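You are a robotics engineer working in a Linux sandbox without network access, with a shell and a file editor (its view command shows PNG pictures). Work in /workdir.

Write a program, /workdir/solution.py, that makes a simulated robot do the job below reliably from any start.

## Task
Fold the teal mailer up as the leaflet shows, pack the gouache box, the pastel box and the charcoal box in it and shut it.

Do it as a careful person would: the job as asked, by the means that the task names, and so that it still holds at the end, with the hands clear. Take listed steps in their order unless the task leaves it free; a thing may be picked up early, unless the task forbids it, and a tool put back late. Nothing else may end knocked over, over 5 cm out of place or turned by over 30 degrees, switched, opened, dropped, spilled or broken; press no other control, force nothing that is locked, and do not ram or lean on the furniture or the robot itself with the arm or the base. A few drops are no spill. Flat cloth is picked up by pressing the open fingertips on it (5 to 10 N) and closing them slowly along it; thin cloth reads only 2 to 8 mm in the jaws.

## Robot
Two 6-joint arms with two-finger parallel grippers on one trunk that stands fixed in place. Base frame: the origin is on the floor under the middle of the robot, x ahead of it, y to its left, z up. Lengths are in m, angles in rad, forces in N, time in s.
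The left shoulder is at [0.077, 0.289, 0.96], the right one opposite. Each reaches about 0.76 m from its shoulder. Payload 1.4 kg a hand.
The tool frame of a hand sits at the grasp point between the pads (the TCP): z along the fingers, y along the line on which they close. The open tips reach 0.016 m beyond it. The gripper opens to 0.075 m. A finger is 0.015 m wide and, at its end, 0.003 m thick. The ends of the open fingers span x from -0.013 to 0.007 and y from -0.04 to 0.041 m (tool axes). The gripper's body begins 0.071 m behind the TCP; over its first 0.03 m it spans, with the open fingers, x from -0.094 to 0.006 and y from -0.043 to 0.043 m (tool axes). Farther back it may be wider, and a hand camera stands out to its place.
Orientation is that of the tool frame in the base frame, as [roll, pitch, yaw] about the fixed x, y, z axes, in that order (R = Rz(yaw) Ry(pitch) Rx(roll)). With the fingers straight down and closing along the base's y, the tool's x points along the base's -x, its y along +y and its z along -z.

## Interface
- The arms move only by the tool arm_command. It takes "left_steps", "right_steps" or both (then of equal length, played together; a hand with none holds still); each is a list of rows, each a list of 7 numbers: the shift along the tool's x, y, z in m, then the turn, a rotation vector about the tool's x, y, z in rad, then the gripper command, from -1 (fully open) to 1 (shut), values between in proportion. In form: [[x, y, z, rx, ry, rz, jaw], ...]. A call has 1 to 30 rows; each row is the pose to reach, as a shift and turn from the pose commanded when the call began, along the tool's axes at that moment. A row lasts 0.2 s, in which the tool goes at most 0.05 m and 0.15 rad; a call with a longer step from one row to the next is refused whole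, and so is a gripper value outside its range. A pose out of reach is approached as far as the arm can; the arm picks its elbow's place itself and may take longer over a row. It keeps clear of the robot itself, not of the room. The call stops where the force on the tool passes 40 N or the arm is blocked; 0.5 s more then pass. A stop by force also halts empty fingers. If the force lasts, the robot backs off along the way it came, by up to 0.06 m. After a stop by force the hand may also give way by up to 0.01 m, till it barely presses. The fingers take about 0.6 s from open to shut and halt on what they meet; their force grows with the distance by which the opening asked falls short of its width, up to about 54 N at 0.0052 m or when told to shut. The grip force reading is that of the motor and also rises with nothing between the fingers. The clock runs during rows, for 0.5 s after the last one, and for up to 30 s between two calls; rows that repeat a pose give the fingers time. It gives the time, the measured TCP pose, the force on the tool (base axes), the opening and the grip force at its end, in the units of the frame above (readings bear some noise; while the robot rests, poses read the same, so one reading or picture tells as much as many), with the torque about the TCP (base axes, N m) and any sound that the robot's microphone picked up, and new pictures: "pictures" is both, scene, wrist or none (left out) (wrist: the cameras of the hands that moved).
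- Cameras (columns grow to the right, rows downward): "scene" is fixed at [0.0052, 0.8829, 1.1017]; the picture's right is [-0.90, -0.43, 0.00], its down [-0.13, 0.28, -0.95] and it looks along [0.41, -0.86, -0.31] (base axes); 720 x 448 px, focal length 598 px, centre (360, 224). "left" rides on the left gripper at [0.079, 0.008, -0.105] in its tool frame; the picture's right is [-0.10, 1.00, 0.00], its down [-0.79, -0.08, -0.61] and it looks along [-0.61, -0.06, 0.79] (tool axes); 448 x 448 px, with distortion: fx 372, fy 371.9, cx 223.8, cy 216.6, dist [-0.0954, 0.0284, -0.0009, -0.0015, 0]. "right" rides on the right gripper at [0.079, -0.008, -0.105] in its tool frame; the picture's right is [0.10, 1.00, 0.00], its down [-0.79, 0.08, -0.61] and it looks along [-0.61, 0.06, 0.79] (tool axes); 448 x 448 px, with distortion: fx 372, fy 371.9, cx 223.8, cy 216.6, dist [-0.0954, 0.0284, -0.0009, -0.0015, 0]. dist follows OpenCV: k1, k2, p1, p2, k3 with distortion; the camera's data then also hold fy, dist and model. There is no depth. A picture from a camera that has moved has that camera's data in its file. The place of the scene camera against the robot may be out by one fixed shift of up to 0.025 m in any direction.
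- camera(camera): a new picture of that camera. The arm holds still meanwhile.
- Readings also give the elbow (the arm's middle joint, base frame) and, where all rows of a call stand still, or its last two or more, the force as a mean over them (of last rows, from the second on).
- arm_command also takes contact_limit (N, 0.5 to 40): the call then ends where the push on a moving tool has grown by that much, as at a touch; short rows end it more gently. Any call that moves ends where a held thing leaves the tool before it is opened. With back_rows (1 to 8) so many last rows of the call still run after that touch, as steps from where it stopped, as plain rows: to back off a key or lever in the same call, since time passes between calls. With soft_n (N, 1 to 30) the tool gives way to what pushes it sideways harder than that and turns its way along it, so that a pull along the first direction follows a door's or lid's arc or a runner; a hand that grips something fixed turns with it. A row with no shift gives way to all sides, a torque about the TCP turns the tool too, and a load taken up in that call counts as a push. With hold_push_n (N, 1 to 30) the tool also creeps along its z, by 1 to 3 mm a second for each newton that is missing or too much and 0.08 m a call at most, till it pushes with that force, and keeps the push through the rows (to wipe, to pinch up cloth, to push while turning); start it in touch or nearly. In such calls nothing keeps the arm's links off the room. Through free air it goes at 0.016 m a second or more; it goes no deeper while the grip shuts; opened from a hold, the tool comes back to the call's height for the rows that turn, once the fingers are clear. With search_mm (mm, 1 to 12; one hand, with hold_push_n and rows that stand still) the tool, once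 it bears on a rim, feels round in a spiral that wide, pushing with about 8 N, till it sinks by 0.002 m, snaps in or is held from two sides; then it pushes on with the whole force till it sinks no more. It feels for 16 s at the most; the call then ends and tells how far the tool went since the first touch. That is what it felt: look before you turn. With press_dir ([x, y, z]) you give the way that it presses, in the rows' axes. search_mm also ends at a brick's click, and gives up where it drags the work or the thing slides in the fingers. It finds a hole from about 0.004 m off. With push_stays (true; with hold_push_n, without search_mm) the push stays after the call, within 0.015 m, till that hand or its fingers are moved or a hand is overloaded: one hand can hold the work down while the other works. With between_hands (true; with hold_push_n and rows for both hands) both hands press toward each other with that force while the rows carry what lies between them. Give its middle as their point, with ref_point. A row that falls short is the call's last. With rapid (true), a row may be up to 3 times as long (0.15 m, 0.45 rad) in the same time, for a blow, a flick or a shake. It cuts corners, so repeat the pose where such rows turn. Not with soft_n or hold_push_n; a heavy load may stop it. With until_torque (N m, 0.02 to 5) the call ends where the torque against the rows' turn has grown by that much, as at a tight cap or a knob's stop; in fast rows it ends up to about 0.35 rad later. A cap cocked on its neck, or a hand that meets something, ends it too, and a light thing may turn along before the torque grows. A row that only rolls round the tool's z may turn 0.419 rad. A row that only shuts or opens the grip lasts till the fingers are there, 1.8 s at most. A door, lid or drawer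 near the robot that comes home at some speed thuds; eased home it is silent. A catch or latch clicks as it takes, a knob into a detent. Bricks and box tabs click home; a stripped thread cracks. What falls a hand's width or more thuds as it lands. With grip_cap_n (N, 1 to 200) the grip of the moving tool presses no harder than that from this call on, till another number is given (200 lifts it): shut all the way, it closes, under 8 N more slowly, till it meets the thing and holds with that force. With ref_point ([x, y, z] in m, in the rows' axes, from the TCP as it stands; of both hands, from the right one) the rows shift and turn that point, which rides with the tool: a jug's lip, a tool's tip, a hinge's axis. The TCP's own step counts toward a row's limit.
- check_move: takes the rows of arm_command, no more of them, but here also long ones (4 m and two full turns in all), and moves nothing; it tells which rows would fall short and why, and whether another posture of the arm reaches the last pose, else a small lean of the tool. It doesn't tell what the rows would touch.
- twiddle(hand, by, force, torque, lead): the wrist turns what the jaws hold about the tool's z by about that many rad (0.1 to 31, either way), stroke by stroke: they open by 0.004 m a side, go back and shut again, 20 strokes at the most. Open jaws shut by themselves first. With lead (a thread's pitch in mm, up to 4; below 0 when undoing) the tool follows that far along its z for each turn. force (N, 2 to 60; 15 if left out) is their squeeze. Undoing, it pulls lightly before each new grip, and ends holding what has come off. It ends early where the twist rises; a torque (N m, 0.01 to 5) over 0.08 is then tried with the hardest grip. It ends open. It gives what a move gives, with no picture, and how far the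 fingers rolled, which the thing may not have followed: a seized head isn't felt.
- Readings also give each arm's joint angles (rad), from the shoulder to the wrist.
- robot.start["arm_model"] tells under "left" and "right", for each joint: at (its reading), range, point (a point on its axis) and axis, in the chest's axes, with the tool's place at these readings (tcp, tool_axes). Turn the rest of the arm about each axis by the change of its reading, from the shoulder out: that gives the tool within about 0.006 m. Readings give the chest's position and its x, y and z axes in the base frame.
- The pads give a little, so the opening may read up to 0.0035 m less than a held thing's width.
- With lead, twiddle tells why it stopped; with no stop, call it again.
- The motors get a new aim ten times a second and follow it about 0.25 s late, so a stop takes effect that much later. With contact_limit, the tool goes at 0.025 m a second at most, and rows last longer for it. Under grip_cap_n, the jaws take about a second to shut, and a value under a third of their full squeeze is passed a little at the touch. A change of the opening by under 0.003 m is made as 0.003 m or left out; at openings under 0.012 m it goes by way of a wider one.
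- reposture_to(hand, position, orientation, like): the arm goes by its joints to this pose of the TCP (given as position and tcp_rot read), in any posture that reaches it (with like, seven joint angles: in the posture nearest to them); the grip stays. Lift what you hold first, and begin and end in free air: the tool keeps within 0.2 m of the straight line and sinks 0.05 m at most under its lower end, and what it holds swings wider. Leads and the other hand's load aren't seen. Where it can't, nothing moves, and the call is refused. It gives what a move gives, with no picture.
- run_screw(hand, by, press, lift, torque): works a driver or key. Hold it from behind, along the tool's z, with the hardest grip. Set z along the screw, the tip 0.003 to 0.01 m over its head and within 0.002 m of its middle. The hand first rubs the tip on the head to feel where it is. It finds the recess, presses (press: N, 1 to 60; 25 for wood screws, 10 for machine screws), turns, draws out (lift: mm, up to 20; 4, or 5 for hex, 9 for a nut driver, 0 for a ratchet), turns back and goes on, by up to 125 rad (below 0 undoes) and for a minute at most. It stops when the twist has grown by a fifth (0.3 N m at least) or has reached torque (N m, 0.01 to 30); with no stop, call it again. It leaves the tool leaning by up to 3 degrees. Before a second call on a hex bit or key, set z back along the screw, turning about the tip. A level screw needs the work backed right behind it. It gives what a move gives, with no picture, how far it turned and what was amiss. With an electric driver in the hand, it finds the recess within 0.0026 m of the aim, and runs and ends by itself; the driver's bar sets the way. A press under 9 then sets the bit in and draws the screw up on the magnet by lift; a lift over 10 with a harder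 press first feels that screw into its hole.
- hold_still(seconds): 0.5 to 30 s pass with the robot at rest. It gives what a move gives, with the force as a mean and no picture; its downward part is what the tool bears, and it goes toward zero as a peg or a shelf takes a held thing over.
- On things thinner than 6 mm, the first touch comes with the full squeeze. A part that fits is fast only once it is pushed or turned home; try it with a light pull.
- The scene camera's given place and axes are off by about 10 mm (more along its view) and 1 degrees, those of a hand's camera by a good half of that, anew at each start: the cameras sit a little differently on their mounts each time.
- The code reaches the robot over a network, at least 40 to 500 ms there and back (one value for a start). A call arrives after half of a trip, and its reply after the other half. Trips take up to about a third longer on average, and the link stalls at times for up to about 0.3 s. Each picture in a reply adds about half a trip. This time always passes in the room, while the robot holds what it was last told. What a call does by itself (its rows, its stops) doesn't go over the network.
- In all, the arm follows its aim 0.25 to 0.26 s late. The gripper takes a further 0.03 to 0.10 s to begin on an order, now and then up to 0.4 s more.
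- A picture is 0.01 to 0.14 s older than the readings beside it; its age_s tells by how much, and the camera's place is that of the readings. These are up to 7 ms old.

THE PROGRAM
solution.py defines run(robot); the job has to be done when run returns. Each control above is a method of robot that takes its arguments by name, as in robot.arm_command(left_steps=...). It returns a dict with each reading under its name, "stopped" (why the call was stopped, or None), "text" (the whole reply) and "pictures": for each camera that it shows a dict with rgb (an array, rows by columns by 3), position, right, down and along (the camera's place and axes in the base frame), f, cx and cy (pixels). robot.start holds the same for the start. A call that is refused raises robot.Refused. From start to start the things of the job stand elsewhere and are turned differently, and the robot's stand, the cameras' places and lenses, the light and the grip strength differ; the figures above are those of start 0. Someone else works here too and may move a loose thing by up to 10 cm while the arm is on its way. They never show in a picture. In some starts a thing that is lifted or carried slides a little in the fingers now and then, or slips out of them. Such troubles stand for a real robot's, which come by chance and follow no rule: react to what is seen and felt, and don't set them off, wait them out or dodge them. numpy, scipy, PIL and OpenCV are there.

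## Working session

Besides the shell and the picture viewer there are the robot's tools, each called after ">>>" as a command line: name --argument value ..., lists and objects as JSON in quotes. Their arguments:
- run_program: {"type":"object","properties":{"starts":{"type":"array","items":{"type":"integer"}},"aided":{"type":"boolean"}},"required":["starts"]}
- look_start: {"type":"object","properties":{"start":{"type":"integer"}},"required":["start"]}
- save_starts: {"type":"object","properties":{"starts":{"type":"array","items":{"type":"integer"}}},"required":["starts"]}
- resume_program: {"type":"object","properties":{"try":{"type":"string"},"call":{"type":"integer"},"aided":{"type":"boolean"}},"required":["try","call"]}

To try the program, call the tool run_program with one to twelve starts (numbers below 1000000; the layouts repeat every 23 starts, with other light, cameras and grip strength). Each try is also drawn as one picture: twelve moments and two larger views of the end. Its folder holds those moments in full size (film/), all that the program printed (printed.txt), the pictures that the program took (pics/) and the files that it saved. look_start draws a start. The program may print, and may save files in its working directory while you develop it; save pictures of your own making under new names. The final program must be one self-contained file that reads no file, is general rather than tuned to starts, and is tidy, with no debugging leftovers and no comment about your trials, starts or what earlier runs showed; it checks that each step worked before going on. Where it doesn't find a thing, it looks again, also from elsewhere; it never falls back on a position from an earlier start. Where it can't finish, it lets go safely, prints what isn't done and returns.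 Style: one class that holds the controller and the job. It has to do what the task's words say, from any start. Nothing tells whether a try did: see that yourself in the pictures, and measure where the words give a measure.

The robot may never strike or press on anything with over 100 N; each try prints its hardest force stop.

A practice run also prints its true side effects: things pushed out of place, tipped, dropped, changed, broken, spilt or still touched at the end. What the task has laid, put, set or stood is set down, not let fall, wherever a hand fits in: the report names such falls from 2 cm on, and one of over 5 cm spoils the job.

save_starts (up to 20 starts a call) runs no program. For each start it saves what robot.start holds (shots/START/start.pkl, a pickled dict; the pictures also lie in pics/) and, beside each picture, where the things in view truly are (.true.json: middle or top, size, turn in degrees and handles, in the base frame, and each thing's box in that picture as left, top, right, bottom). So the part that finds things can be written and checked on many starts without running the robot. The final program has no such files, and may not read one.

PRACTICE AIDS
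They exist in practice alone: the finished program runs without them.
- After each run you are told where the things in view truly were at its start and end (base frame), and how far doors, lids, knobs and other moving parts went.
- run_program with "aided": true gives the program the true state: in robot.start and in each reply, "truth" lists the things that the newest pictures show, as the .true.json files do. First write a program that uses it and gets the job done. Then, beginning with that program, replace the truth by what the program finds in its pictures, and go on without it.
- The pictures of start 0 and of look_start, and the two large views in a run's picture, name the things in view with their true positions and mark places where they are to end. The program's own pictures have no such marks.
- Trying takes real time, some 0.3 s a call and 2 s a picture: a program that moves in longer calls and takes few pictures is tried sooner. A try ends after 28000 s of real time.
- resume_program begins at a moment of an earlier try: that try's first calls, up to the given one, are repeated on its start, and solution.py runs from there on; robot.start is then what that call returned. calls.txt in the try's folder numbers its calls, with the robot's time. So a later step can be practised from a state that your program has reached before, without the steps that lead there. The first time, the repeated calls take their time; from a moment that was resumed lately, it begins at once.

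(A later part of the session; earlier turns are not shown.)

View /workdir/view/a.png

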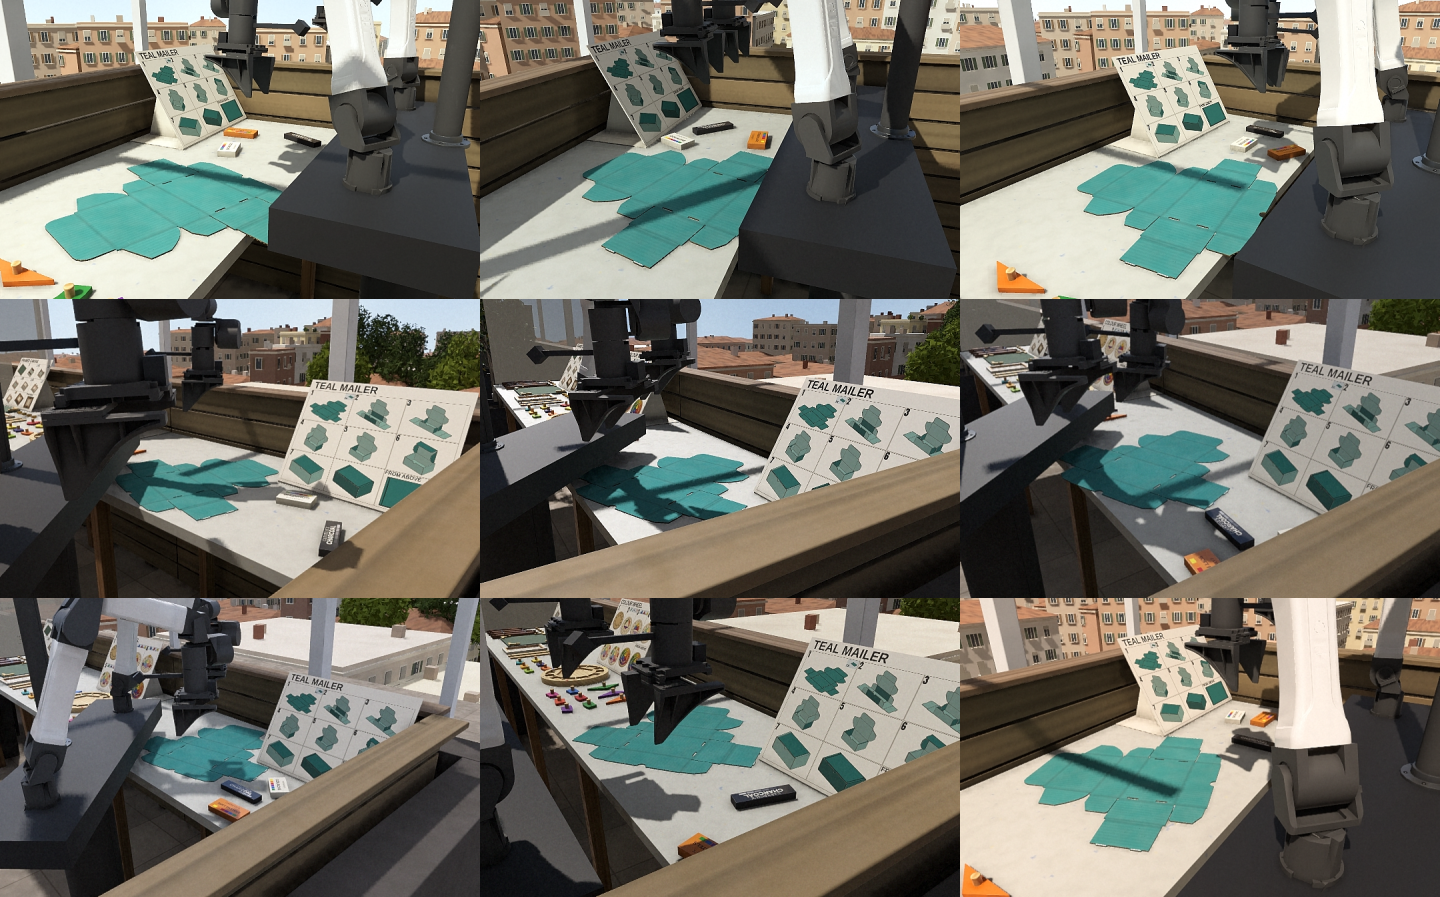

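```bash
cd /workdir && grep -n "def calibrate" -A32 runs/006_start1/solution.py; grep -n "def exp" -A16 runs/006_start1/solution.py; cat runs/006_start1/log.txt | head -40; cat tools/mont.py tools/draw.py; cat runs/054_start1/calls.txt | head -5
```

```text
554:    def calibrate(self, n=10):
555-        self.sync(); c = self.belief.mailer()[0]; rng = np.random.default_rng(1)
556-        for h in HANDS:
557-            self.swing(OTHER[h], [0.3, 0.33 * SIDE[OTHER[h]], 0.93], DOWN)
558-            poses = []
559-            while len(poses) < n:
560-                p = c + [rng.uniform(-.16, .08), rng.uniform(-.17, .17), rng.uniform(.04, .17)]
561-                R = hand_axes(rng.uniform(-1.7, 1.7), rng.uniform(-.4, .5), rng.uniform(-.5, .5))
562-                cp = p + R @ [0.073, 0, -0.12]; al = R @ [-0.61, 0, 0.79]
563-                if al[2] > -0.55 or cp[0] < 0.24 or cp[2] < 0.88 or p[0] < 0.25: continue
564-                hit = cp + al * (0.743 - cp[2]) / al[2]
565-                if np.linalg.norm(hit[:2] - c[:2]) > 0.1 or self.reachable(h, p, R) < 0.12: continue
566-                poses.append((p, R))
567-            poses.sort(key=lambda x: solve_arm(h, *x)[0][5])
568-            views = []
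569-            for p, R in poses:
570-                v = self.view(h, self.swing(h, p, R, pictures='wrist')); views.append(v)
571-                x, P, m = self.belief.fit(v, self.blind(v)); self.belief.x, self.belief.P = x, P
572-            img = np.mean([v.light for v in views], 0)
573-            for s in (-1, 1):
574-                tip = TIP + [0, s * 0.039, 0]
575-                px = fingertip_pixel(img, v.pixels((v.p + v.R @ tip - v.place) @ v.axes)[0])
576-                self.belief.see_fingertip(v, tip, px)
577-            self.say(h, (self.belief.x[ARM[h]] * 1000).round(0))
578-            self.move(h, self.aim(h)[0] * [1, 1, 0] + [0, 0, .88])
579-        self.swing('right', [0.3, -0.25, 0.9], DOWN)
580-
581-    def checkpoint(self, name):
582-        pickle.dump({k: (v.__dict__ if k == 'belief' else v) for k, v in self.__dict__.items() if k not in ('robot', 'log', 'out')}, open(name + '.ck', 'wb'))
583-        self.say('checkpoint', name, self.calls); print('checkpoint', name, self.calls)
584-
585-    def restore(self, path):
586-        d = pickle.load(open('/workdir/runs/' + path + '.ck', 'rb')); self.belief.__dict__.update(d.pop('belief')); self.__dict__.update(d)
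348:    def expected_edges(self, view, x, shot):
349-        """The cut edges in sight: their pixels, normals, and how the pixels move along them with the state."""
350-        origin, axes = self.mailer(x)
351-        eye, eye_axes = self.camera(view, x, shot)
352-        frames = {name: (axes @ R, origin + axes @ t) for name, (R, t) in panel_frames(self.angles(x)).items()}
353-        points, along, outward = (np.empty_like(EDGE_POINTS) for _ in range(3))
354-        facing = np.empty(len(points))
355-        for name, (R, t) in frames.items():
356-            own = EDGE_OWNERS == name
357-            middle = EDGE_POINTS[own] @ R.T + t
358-            facing[own] = unit(eye - middle) @ R[:, 2]
359-            points[own] = middle + np.outer(np.sign(facing[own]), R[:, 2]) * CARD / 2
360-            outward[own] = EDGE_NORMALS[own] @ R.T
361-            along[own] = np.cross(R[:, 2], outward[own])
362-        px, seen = view.pixels((points - eye) @ eye_axes)
363-        seen &= np.abs(facing) > 0.2
364-        for name, (R, t) in frames.items():
--
599:def exp(c):
600-    c.calibrate(); c.checkpoint('cal')
601-    c.call('camera', camera='scene')
602-    # touch tests
603-    for h, (u, v), A in (('left', (-30, 0), c.A(0)), ('left', (-60, -150), c.A(90)), ('right', (60, -30), c.A(135, 15)), ('right', (60, -150), c.A(135, 15))):
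604-        c.swing(h, c.W(u, v, 60), A, jaw=1)
605-        c.move(h, c.W(u, v, 12), hold=2); c.show('above', h)
606-        for z in (6, 3, 0, -3, -6, -10, -15):
607-            c.move(h, c.W(u, v, z), hold=2); c.show('z', h)
608-        v_ = c.view(h); x, P, m = c.belief.fit(v_, c.blind(v_)); 
609-        c.move(h, c.W(u, v, 60))
610-        if v < -100: c.swing(h, [0.3, 0.25 * SIDE[h], 0.9], DOWN)
611-
612-class _U(pickle.Unpickler):
613-    def find_class(self, m, n): return globals()[n] if n in ('Belief','View') else super().find_class(m, n)
614-def run(robot):
615-    c = Ctl(robot)
left [ -1.  -1.  -2.  24. -31. -18.   0.   0.   2.  14.  19.  73.  10.   5.  -1.   5.   1.   2.  -8.  -2.   1.  -9.   2.  -5.   0.   5.  -4.   3.   1.  -1.   0.  -3.  19.]
right [  3.  -6.   6.  47. -17.   7.   0.   0.   2.  11.  10.  64.  11.   2.   0.  -1.  -7.  -4.  -3.  -4.  -1.   6.  -1.   6.   8.   2.   6.  -8.   2.  -9.   3.   0.  -5.]
checkpoint cal 27
above #30 t62 l aim[-30.  -0.  12.] is[-28.6   1.1  14.5] F[1. 0. 1.] w0.0 | box[-0.  0.  1.] -0 tilt0 
z #31 t64 l aim[-30.  -0.   6.] is[-29.6   0.6   9.1] F[-1. -1.  1.] w0.0 | box[-0.  0.  1.] -0 tilt0 
z #32 t65 l aim[-30.  -0.   3.] is[-29.3   1.    5.4] F[ 0. -1.  1.] w0.0 | box[-0.  0.  1.] -0 tilt0 
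z #33 t66 l aim[-30.  -0.  -0.] is[-29.3   0.7   3.9] F[ 0. -1.  2.] w0.0 | box[-0.  0.  1.] -0 tilt0 
z #34 t68 l aim[-30.  -0.  -3.] is[-29.3   0.8   3.7] F[-1. -0.  3.] w0.0 | box[-0.  0.  1.] -0 tilt0 
z #35 t69 l aim[-30.  -0.  -6.] is[-29.3   0.8   3.5] F[-1. -1.  5.] w0.0 | box[-0.  0.  1.] -0 tilt0 
z #36 t70 l aim[-30.  -0. -10.] is[-29.5   0.8   3.2] F[-1. -1.  5.] w0.0 | box[-0.  0.  1.] -0 tilt0 
z #37 t72 l aim[-30.  -0. -15.] is[-29.4   0.8   2.8] F[-2. -2.  8.] w0.0 | box[-0.  0.  1.] -0 tilt0 
above #41 t79 l aim[ -60. -150.   12.] is[ -59.6 -148.8   13.5] F[ 0.  0. -0.] w0.0 | box[-0.  0.  2.] -0 tilt0 
z #42 t80 l aim[ -60. -150.    6.] is[ -59.6 -148.5    7.6] F[-0. -1.  1.] w0.0 | box[-0.  0.  2.] -0 tilt0 
z #43 t82 l aim[ -60. -150.    3.] is[ -59.1 -148.4    4.6] F[ 0. -0.  0.] w0.0 | box[-0.  0.  2.] -0 tilt0 
z #44 t83 l aim[ -60. -150.   -0.] is[ -59.5 -149.1    1.3] F[0. 0. 0.] w0.0 | box[-0.  0.  2.] -0 tilt0 
z #45 t84 l aim[ -60. -150.   -3.] is[ -59.4 -149.     0.9] F[ 0. -0.  4.] w0.0 | box[-0.  0.  2.] -0 tilt0 
z #46 t86 l aim[ -60. -150.   -6.] is[ -59.6 -148.7    0.6] F[-1. -2.  7.] w0.0 | box[-0.  0.  2.] -0 tilt0 
z #47 t87 l aim[ -60. -150.  -10.] is[ -59.5 -148.8    0.4] F[-2. -1.  9.] w0.0 | box[-0.  0.  2.] -0 tilt0 
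z #48 t88 l aim[ -60. -150.  -15.] is[ -59.4 -148.9    0.1] F[-3. -1. 11.] w0.0 | box[-0.  0.  2.] -0 tilt0 
above #53 t96 r aim[ 60. -30.  12.] is[ 59.4 -29.7  15.2] F[ 2. -1.  1.] w0.0 | box[-0.  0.  2.] -0 tilt0 
z #54 t98 r aim[ 60. -30.   6.] is[ 59.9 -29.6   8. ] F[-0. -1. -1.] w0.0 | box[-0.  0.  2.] -0 tilt0 
z #55 t99 r aim[ 60. -30.   3.] is[ 59.8 -29.3   4.9] F[ 0. -1.  0.] w0.0 | box[-0.  0.  2.] -0 tilt0 
z #56 t100 r aim[ 60. -30.  -0.] is[ 59.1 -28.8   3. ] F[ 1. -0.  2.] w0.0 | box[-0.  0.  1.] -0 tilt0 
z #57 t102 r aim[ 60. -30.  -3.] is[ 59.1 -28.8   2.8] F[ 0. -1.  2.] w0.0 | box[-0.  0.  1.] -0 tilt0 
z #58 t103 r aim[ 60. -30.  -6.] is[ 59.  -28.9   2.5] F[ 1. -1.  4.] w0.0 | box[-0.  0.  1.] -0 tilt0 
z #59 t104 r aim[ 60. -30. -10.] is[ 58.8 -28.8   2.3] F[ 1. -1.  5.] w0.0 | box[-0.  0.  1.] -0 tilt0 
z #60 t106 r aim[ 60. -30. -15.] is[ 58.7 -28.9   1.8] F[ 2. -3.  7.] w0.0 | box[-0.  0.  1.] -0 tilt0 
above #64 t111 r aim[  60. -150.   12.] is[  59.5 -149.2   13.3] F[0. 0. 1.] w0.0 | box[-0.  0.  1.] -0 tilt0 
z #65 t112 r aim[  60. -150.    6.] is[  59.  -148.9    7.3] F[-0. -1.  1.] w0.0 | box[-0.  0.  1.] -0 tilt0 
z #66 t114 r aim[  60. -150.    3.] is[  58.9 -148.9    4. ] F[0. 0. 0.] w0.0 | box[-0.  0.  1.] -0 tilt0 
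z #67 t115 r aim[  60. -150.   -0.] is[  58.8 -148.9    1.7] F[-0.  0.  1.] w0.0 | box[-0.  0.  1.] -0 tilt0 
z #68 t116 r aim[  60. -150.   -3.] is[  59.  -148.8    0.1] F[1. 0. 3.] w0.0 | box[-0.  0.  1.] -0 tilt0 
z #69 t118 r aim[  60. -150.   -6.] is[  58.8 -149.    -0.1] F[ 0. -1.  5.] w0.0 | box[-0.  0.  1.] -0 tilt0 
z #70 t119 r aim[  60. -150.  -10.] is[  58.8 -149.1   -0.4] F[ 2. -1.  7.] w0.0 | box[-0.  0.  1.] -0 tilt0 
z #71 t120 r aim[  60. -150.  -15.] is[  58.6 -149.2   -0.9] F[ 3. -2. 11.] w0.0 | box[-0.  0.  1.] -0 tilt0 
import sys, cv2, numpy as np
def mont(files, out, cols, scale=1.0, labels=None):
    ims=[cv2.imread(f) if isinstance(f,str) else f for f in files]
    h=max(i.shape[0] for i in ims); w=max(i.shape[1] for i in ims)
    rows=(len(ims)+cols-1)//cols
    M=np.zeros((rows*h,cols*w,3),np.uint8)
    for k,i in enumerate(ims):
        i=i.copy()
        if labels: cv2.putText(i,str(labels[k]),(5,22),cv2.FONT_HERSHEY_SIMPLEX,0.7,(0,0,255),2)
        M[k//cols*h:k//cols*h+i.shape[0],k%cols*w:k%cols*w+i.shape[1]]=i
    if scale!=1: M=cv2.resize(M,None,fx=scale,fy=scale,interpolation=cv2.INTER_AREA if scale<1 else cv2.INTER_CUBIC)
    cv2.imwrite(out,M)
if __name__=='__main__':
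    out=sys.argv[1]; cols=int(sys.argv[2]); sc=float(sys.argv[3]); fs=sys.argv[4:]
    mont(fs,out,cols,sc,[f.split('/')[-1][:-4] for f in fs])
import sys; sys.path.insert(0,'tools'); from lib2 import *
import pickle
def overlay(run, idx, out='view/a.png'):
    log=pickle.load(open(f'runs/{run}/log.pkl','rb'))
st=pickle.load(open(f'shots/{sys.argv[1]}/start.pkl','rb'))
p=st['pictures']['scene']; im=cv2.resize(np.asarray(p['rgb']),None,fx=2,fy=2)
for h in HANDS:
    P=np.array(st[h+'_position']); R=Rotation.from_euler('xyz',st[h+'_tcp_rot']).as_matrix()
    q,_=solve_arm(h,P,R); B=body_balls(h,q,.075)
    L=(B-p['position'])@np.array([p['right'],p['down'],p['along']]).T
    for l,r in zip(L,BODY_RADII):
        cv2.circle(im,(int(2*(l[0]/l[2]*p['f']+p['cx'])),int(2*(l[1]/l[2]*p['f']+p['cy']))),int(2*r/l[2]*p['f']),(255,0,0),1)
cv2.imwrite('view/a.png',im[:,300:,::-1])
1 1.3 s arm_command
2 4.7 s arm_command
3 5.8 s arm_command
4 9.2 s arm_command
5 10.9 s arm_command
```

```bash
cd /workdir && python3 - <<'E'
import cv2,numpy as np,glob
ims=[cv2.imread(glob.glob(f'shots/{n}/pics/*{c}.png')[0]) for n,c in ((9,'right'),(21,'right'),(21,'left'),(13,'right'),(7,'right'),(6,'left'))]
cv2.imwrite('view/a.png',np.vstack([np.hstack(ims[i:i+3]) for i in (0,3)]))
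E
```

```text
(no output)
```

View /workdir/view/a.png

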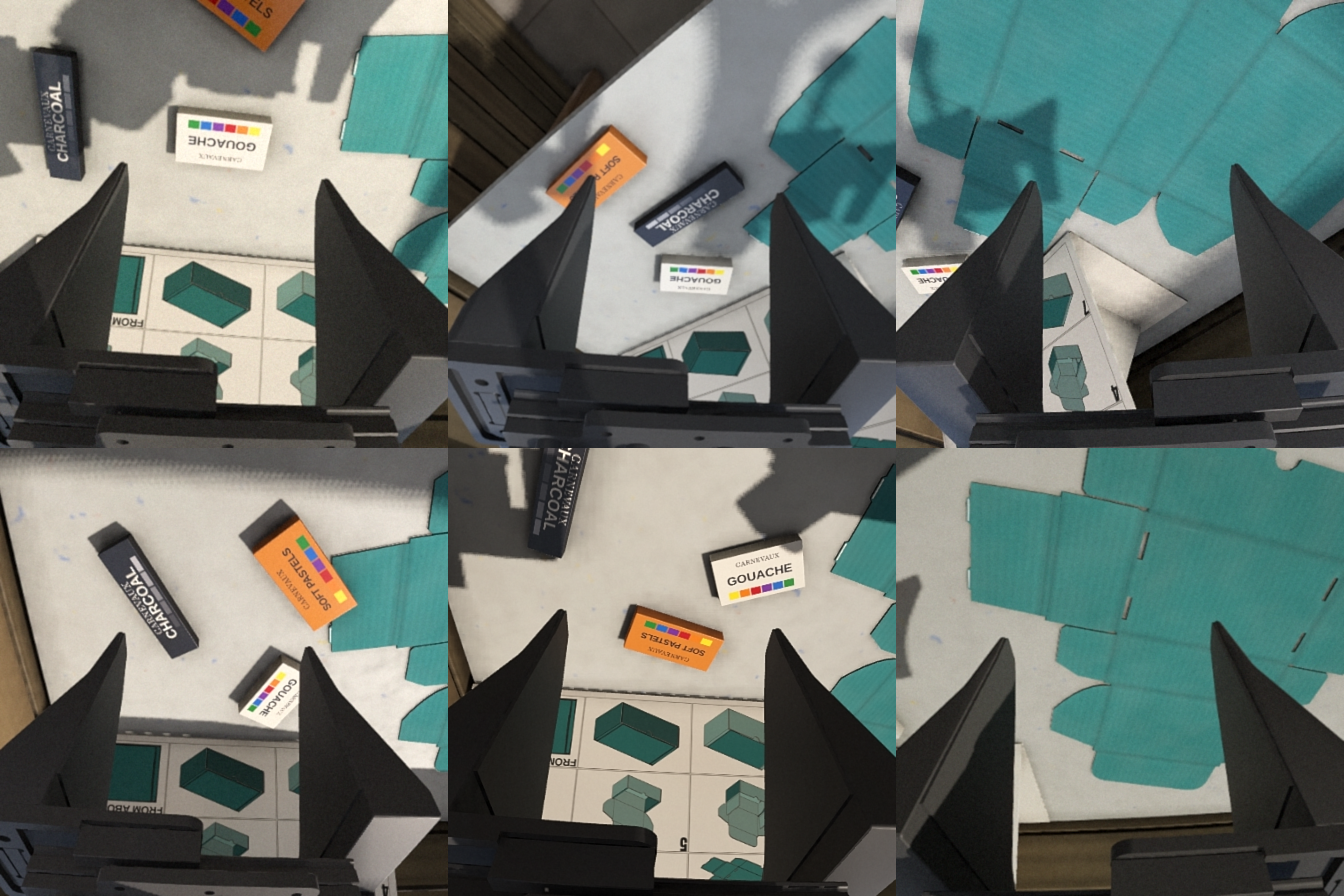

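```bash
cd /workdir && wc -l src/* dev/ctl.py dev/keys.py dev/ops.py dev/plan.py dev/push.py dev/pack.py && cat mk && ls tools dev
```

```text
   50 src/00_head.py
  110 src/10_arm.py
   97 src/20_card.py
   82 src/30_view.py
  143 src/40_belief.py
  220 dev/ctl.py
   67 dev/keys.py
  111 dev/ops.py
   51 dev/plan.py
   63 dev/push.py
   14 dev/pack.py
 1008 total
#!/bin/bash
# ./mk dev/exp.py : builds an experiment solution.py
cd /workdir
{ cat src/[0-4]*.py; echo "import pickle, traceback, sys; np.set_printoptions(precision=3, suppress=True, linewidth=200)"; cat dev/ctl.py "$@"; cat <<'F'

class _U(pickle.Unpickler):
    def find_class(self, m, n): return globals()[n] if n in ('Belief','View') else super().find_class(m, n)
def run(robot):
    c = Ctl(robot)
    try: exp(c)
    except Exception: c.say(traceback.format_exc()[-900:]); print('EXC')
    c.save()
F
} > solution.py; python3 -m py_compile solution.py
dev:
base0.py
base1.py
ctl.py
e1.py
e10.py
e11.py
e12.py
e13.py
e14.py
e15.py
e16.py
e17.py
e18.py
e19.py
e2.py
e20.py
e21.py
e22.py
e23.py
e24.py
e25.py
e26.py
e27.py
e28.py
e29.py
e3.py
e30.py
e31.py
e32.py
e33.py
e34.py
e35.py
e36.py
e37.py
e4.py
e5.py
e6.py
e7.py
e8.py
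e9.py
keys.py
kin.py
ops.py
pack.py
plan.py
push.py

tools:
c1.py
c2.py
c3.py
d1.py
d10.py
d2.py
d3.py
d4.py
d5.py
d6.py
d7.py
d8.py
d9.py
des2.py
design.py
draw.py
flat.py
geo0.py
hand1.py
k0.py
kp.py
lay.py
lg.py
lg2.py
lib.py
lib2.py
mont.py
pics.py
r0.py
r1.py
reach1.py
t1.py
tips.py
tips2.py
top.py
```

```bash
cd /workdir && cat src/00_head.py src/10_arm.py src/20_card.py
```

```text
"""Folds the teal mailer, packs the three boxes in it and shuts it.

Lengths are in metres and angles in radians, unless a name or a comment says otherwise.
"""
import math

import cv2
import numpy as np
from scipy.spatial.transform import Rotation

MM, DEG = 0.001, math.pi / 180
TABLE_Z = 0.74
HANDS = ("left", "right")
OTHER = {"left": "right", "right": "left"}
SIDE = {"left": 1.0, "right": -1.0}
UP = np.array([0.0, 0.0, 1.0])


def Rx(a):
    c, s = math.cos(a), math.sin(a)
    return np.array([[1, 0, 0], [0, c, -s], [0, s, c]])


def Ry(a):
    c, s = math.cos(a), math.sin(a)
    return np.array([[c, 0, s], [0, 1, 0], [-s, 0, c]])


def Rz(a):
    c, s = math.cos(a), math.sin(a)
    return np.array([[c, -s, 0], [s, c, 0], [0, 0, 1]])


def turn(vector):
    return cv2.Rodrigues(np.asarray(vector, float))[0]


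def turn_vector(R):
    return Rotation.from_matrix(R).as_rotvec()


def unit(v):
    v = np.asarray(v, float)
    return v / np.linalg.norm(v, axis=-1, keepdims=True)


def wrap(a):
    return (a + math.pi) % (2 * math.pi) - math.pi


# ---------------------------------------------------------------- the arms

DOWN = np.diag([-1.0, 1.0, -1.0])
SHOULDER_Z, BASE_X, BASE_Y, SHOULDER_OUT = 0.96, 0.06, 0.3, 0.02
UPPER, FORE, FORE_UP, WRIST, HAND, CRANK = 0.264, 0.245, 0.06, 0.074, 0.1662, 0.044
Q_LOW = np.array([-2.58, -1.536, -1.536, -3.107, -1.536, -2.059])
Q_HIGH = np.array([2.58, 2.059, 1.483, -0.035, 1.536, 2.059])
OPENING = 0.075
TIP = np.array([0.006, 0.0, 0.0155])  # the end of the shut fingers, in tool axes
LINKS = ((SHOULDER_OUT, 0, 0), (0, 0, UPPER), (FORE, 0, FORE_UP), (0, 0, -WRIST), (0, 0, 0), (-CRANK, 0, -HAND))


def about(axis, angle):
    """Rotation matrices about the x, y or z axis (0, 1, 2), for an array of angles."""
    R = np.zeros(np.shape(angle) + (3, 3))
    i, j = (axis + 1) % 3, (axis + 2) % 3
    R[..., axis, axis], R[..., i, i], R[..., j, i] = 1, np.cos(angle), np.sin(angle)
    R[..., j, j], R[..., i, j] = R[..., i, i], -R[..., j, i]
    return R


def chain(hand, q):
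    """Points on the six joint axes, the axes, and the tool's place and axes."""
    p, R = np.zeros(q.shape[:-1] + (3,)) + (BASE_X, SIDE[hand] * BASE_Y, SHOULDER_Z), np.eye(3)
    points, axes = [], []
    for k, axis in enumerate((2, 1, 1, 1, 0, 2)):
        R = R @ about(axis, q[..., k])
        points.append(p)
        axes.append(R[..., axis])
        p = p + R @ LINKS[k]
    return np.stack(points, -2), np.stack(axes, -2), p, R @ DOWN


def solve_arm(hand, p, R):
    """Joint angles for tool poses, and the least room that is left in their ranges."""
    w = p - CRANK * R[..., 0] - HAND * R[..., 2] - (BASE_X, SIDE[hand] * BASE_Y, SHOULDER_Z)
    q0 = np.arctan2(w[..., 1], w[..., 0])
    M = about(2, -q0) @ R @ DOWN
    pitch = np.arctan2(M[..., 0, 2], M[..., 2, 2])
    x = np.hypot(w[..., 0], w[..., 1]) - SHOULDER_OUT + WRIST * np.sin(pitch)
    z = w[..., 2] + WRIST * np.cos(pitch)
    fore, d = math.hypot(FORE, FORE_UP), np.hypot(x, z)
    bend = np.arccos(np.clip((d * d - UPPER ** 2 - fore ** 2) / (2 * UPPER * fore), -1, 1))
    q1 = np.arctan2(x, z) - np.arctan2(fore * np.sin(bend), UPPER + fore * np.cos(bend))
    q2 = bend - math.atan2(FORE, FORE_UP)
    q = np.stack([q0, q1, q2, pitch - q1 - q2, np.arcsin(np.clip(-M[..., 1, 2], -1, 1)),
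                  np.arctan2(M[..., 1, 0], M[..., 1, 1])], -1)
    return q, np.minimum(np.minimum(q - Q_LOW, Q_HIGH - q).min(-1), (UPPER + fore - d) * 10)


def hand_axes(heading, lean=0.0, roll=0.0):
    """Fingers down, the hand's bulk toward `heading`; then tips leaning toward it, and toward its left (degrees)."""
    return about(2, np.radians(heading)) @ about(1, -np.radians(lean)) @ about(0, np.radians(roll)) @ DOWN


def hand_balls():
    """Balls that fill a shut hand (tool axes), their radii, and the side to which each moves as it opens."""
    balls = []
    for z, thick, heel, count in ((14.5, 3, -6, 3), (8, 4, -11, 4), (0, 5, -17, 5), (-10, 7.5, -25, 5), (-20, 10, -32, 5),
                                  (-32, 15, -43, 4), (-45, 21, -58, 4), (-60, 27, -82, 5)):
        balls += [(x, s * thick / 2, z, thick / 2, s) for x in np.linspace(heel, 7 - thick / 2, count) for s in (-1, 1)]
    balls += [(x, y, -75, 11, 0) for x in (-80, -56, -32, -7) for y in (-34, -12, 12, 34)]
    balls += [(-44, 0, z, 31, 0) for z in (-108, -136, -165)]
    balls += [(5, 0, -100, 11, 0), (28, 0, -106, 9, 0), (50, 0, -110, 9, 0), (76, 0, -110, 21, 0)]
    balls = np.array(balls)
    return balls[:, :3] * MM, balls[:, 3] * MM, balls[:, 4:] * (0, 0.5, 0)


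BALLS, BALL_RADII, BALL_TRAVEL = hand_balls()
ARM_BALLS = ((4, 5, 0, 0.033), (3, 4, 0, 0.037), (3, 4, 0.5, 0.037), (2, 3, 0.8, 0.042), (2, 3, 0.6, 0.045),
             (2, 3, 0.4, 0.05), (2, 3, 0.2, 0.05), (2, 3, 0, 0.05))  # between which joints, how far along, radius
BODY_RADII = np.r_[BALL_RADII, 0.031, 0.031, [ball[3] for ball in ARM_BALLS]]


def body_balls(hand, q, opening):
    """Centres of the balls that fill a hand, its wrist and its forearm."""
    points, axes, p, R = chain(hand, q)
    local = BALLS + BALL_TRAVEL * np.asarray(opening)[..., None, None]
    arm = [points[..., 4, :] + out * axes[..., 4, :] for out in (0.04, 0.07)]
    arm += [points[..., a, :] * (1 - share) + points[..., b, :] * share for a, b, share, _ in ARM_BALLS]
    return np.concatenate([p[..., None, :] + local @ np.swapaxes(R, -1, -2), np.stack(arm, -2)], -2)


def cross_matrix(v):
    return np.array([[0, -v[2], v[1]], [v[2], 0, -v[0]], [-v[1], v[0], 0]])


# What makes a hand lie off its reading: joint offsets, sag under gravity, a shift, a lean, a slow
# warp over the table, and the camera's seat on the hand (turn, shift). Expected values and spreads.
ERROR_MEAN = np.r_[np.zeros(6), [0, 2e-3, 3e-3, 12e-3, 12e-3, 0.1], np.zeros(21)]
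ERROR_SPREAD = np.r_[[0.012, 0.02, 0.02, 0.07, 0.012, 0.018], [1e-6, 2e-3, 2e-3, 0.012, 0.012, 0.08],
                     [0.012] * 3, [0.012] * 3, [0.012] * 9, [0.009] * 3, [0.005] * 3]
N_ERROR = len(ERROR_MEAN)


def error_terms(hand, p, R):
    """Matrix from an arm's error terms to the turn and shift of its tool, for a pose as it is read."""
    points, axes, _, _ = chain(hand, solve_arm(hand, p, R)[0])
    centres = np.vstack([points[0], (points[1:5] + points[2:]) / 2, p - R @ (0.04, 0, 0.11)])
    weights = -9.81 * np.array([0, 1.2, 0.9, 0.4, 0.35, 0.7])
    moment = np.cumsum((centres * weights[:, None])[::-1], 0)[::-1] - points * np.cumsum(weights[::-1])[::-1, None]
    torque = axes[:, 0] * moment[:, 1] - axes[:, 1] * moment[:, 0]
    F = np.zeros((6, N_ERROR))
    F[:3, :6], F[3:, :6] = axes.T, np.cross(axes, p - points).T
    F[:, 6:12] = F[:, :6] * torque
    F[3:, 12:15] = F[:3, 15:18] = np.eye(3)
    F[3:, 18:27] = np.kron(np.eye(3), p - (0.38, 0.05, 0.78))
    return F


# ---------------------------------------------------------------- the mailer
# The mailer's own axes: u along its length, v from the front wall to the lid, z up from the table.
# Its panels are given as they lie in the flat blank, in mm; the right half is mirrored for the left.

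CARD = 3 * MM


def blank_panels():
    """Name -> (parent, point on the crease, crease axis, outline, which outline edges are cut)."""
    def whole(half):
        return half + [(-u, v) for u, v in half[::-1]]

    panels = {
        "base": (None, (0, 0), (1, 0), whole([(98.4, -59), (98.4, 59)]), ""),
        "front": ("base", (0, -59), (-1, 0),
                  whole([(3, -114.9), (8, -118), (11, -125.5), (95, -125.5), (95, -59)]), "ccc...ccc."),
        "back": ("base", (0, 59), (1, 0), whole([(95, 59), (95, 126)]), ""),
        "lid": ("back", (0, 126), (1, 0), whole([(87, 126), (87, 241)]), ""),
        "tuck": ("lid", (0, 241), (1, 0),
                 whole([(82, 241), (82, 280), (80.5, 288), (76, 294.5), (69.5, 299), (62, 300.5)]), "c" * 11),
    }
    ear = [(95, 62), (146, 62), (149, 65), (149, 107.5), (123.5, 121.8), (95, 123.8)]
    sides = {
        "outer": ("base", 98.4, [(98.4, -60), (165.4, -60), (165.4, 60), (98.4, 60)], "c.c."),
        "top": ("outer", 165.4, [(165.4, -55.5), (172, -55.5), (172, 55.5), (165.4, 55.5)], "c.c."),
        "inner": ("top", 172, [(172, -55.5), (236.5, -53.5), (236.5, -43), (236.5, -18), (236.5, 18), (236.5, 43),
                               (236.5, 53.5), (172, 55.5)], "cc.c.cc."),
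        "front ear": ("front", 95, [(u, -v) for u, v in ear[::-1]], "ccccc."),
        "back ear": ("back", 95, ear, "ccccc."),
        "wing": ("lid", 87, [(87, 128), (100, 130.5), (110, 135), (120, 143), (130, 155), (144, 176), (144, 213),
                             (87, 233)], "ccccccc."),
    }
    for side, s in (("left", -1), ("right", 1)):
        for name, (parent, u, outline, cut) in sides.items():
            parent = parent if parent in panels else f"{side} {parent}"
            if s < 0:
                outline, cut = [(-a, b) for a, b in outline[::-1]], cut[-2::-1] + cut[-1]
            panels[f"{side} {name}"] = (parent, (s * u, 0), (0, -s), outline, cut)
    return {name: (parent, np.array([*at, 1.5]) * MM, np.array([*axis, 0.0]), np.array(outline) * MM, cut)
            for name, (parent, at, axis, outline, cut) in panels.items()}


PANELS = blank_panels()
CREASES = [name for name in PANELS if name != "base"]
SLOTS = [np.array([(94, 19), (89.3, 19), (89.3, 43), (94, 43)])[::su * sv] * (su * MM, sv * MM)
         for su in (1, -1) for sv in (1, -1)]


def panel_frames(angles):
    """Where the points of the flat blank go at these crease angles: name -> (R, shift)."""
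    frames = {"base": (np.eye(3), np.zeros(3))}
    for name in CREASES:
        parent, at, axis, _, _ = PANELS[name]
        R, t = frames[parent]
        Q = turn(axis * angles.get(name, 0.0))
        frames[name] = (R @ Q, t + R @ (at - Q @ at))
    return frames


def cut_edge_samples(step=4 * MM):
    """Points along the cut edges with their outward normals, and the panel that each belongs to."""
    edges = [(name, outline[i], outline[(i + 1) % len(outline)])
             for name, (_, _, _, outline, cut) in PANELS.items() for i, c in enumerate(cut) if c == "c"]
    edges += [("base", slot[i], slot[(i + 1) % 4]) for slot in SLOTS for i in (1, 3)]
    points, normals, owners = [], [], []
    for name, a, b in edges:
        count, along = max(1, int(np.linalg.norm(b - a) / step)), unit(b - a)
        for k in range(count):
            points.append([*(a + (b - a) * (k + 0.5) / count), CARD / 2])
            normals.append([along[1], -along[0], 0.0])
            owners.append(name)
    return np.array(points), np.array(normals), np.array(owners)


EDGE_POINTS, EDGE_NORMALS, EDGE_OWNERS = cut_edge_samples()




def convex(outline):
    return cv2.convexHull(outline.astype(np.float32))[:, 0].astype(float)


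def borders(polygon):
    """Outward normals and offsets of the sides of a convex polygon."""
    normals = unit((np.roll(polygon, -1, 0) - polygon)[:, ::-1] * (1, -1))
    return normals, (normals * polygon).sum(1)


BORDERS = {name: borders(convex(panel[3])) for name, panel in PANELS.items()}


def panel_gap(name, points):
    """How far points, given in a panel's flat axes, are from it."""
    normals, offsets = BORDERS[name]
    beside, off = (points[..., :2] @ normals.T - offsets).max(-1), np.abs(points[..., 2] - CARD / 2) - CARD / 2
    return np.hypot(np.maximum(beside, 0), np.maximum(off, 0)) + np.minimum(np.maximum(beside, off), 0)
```

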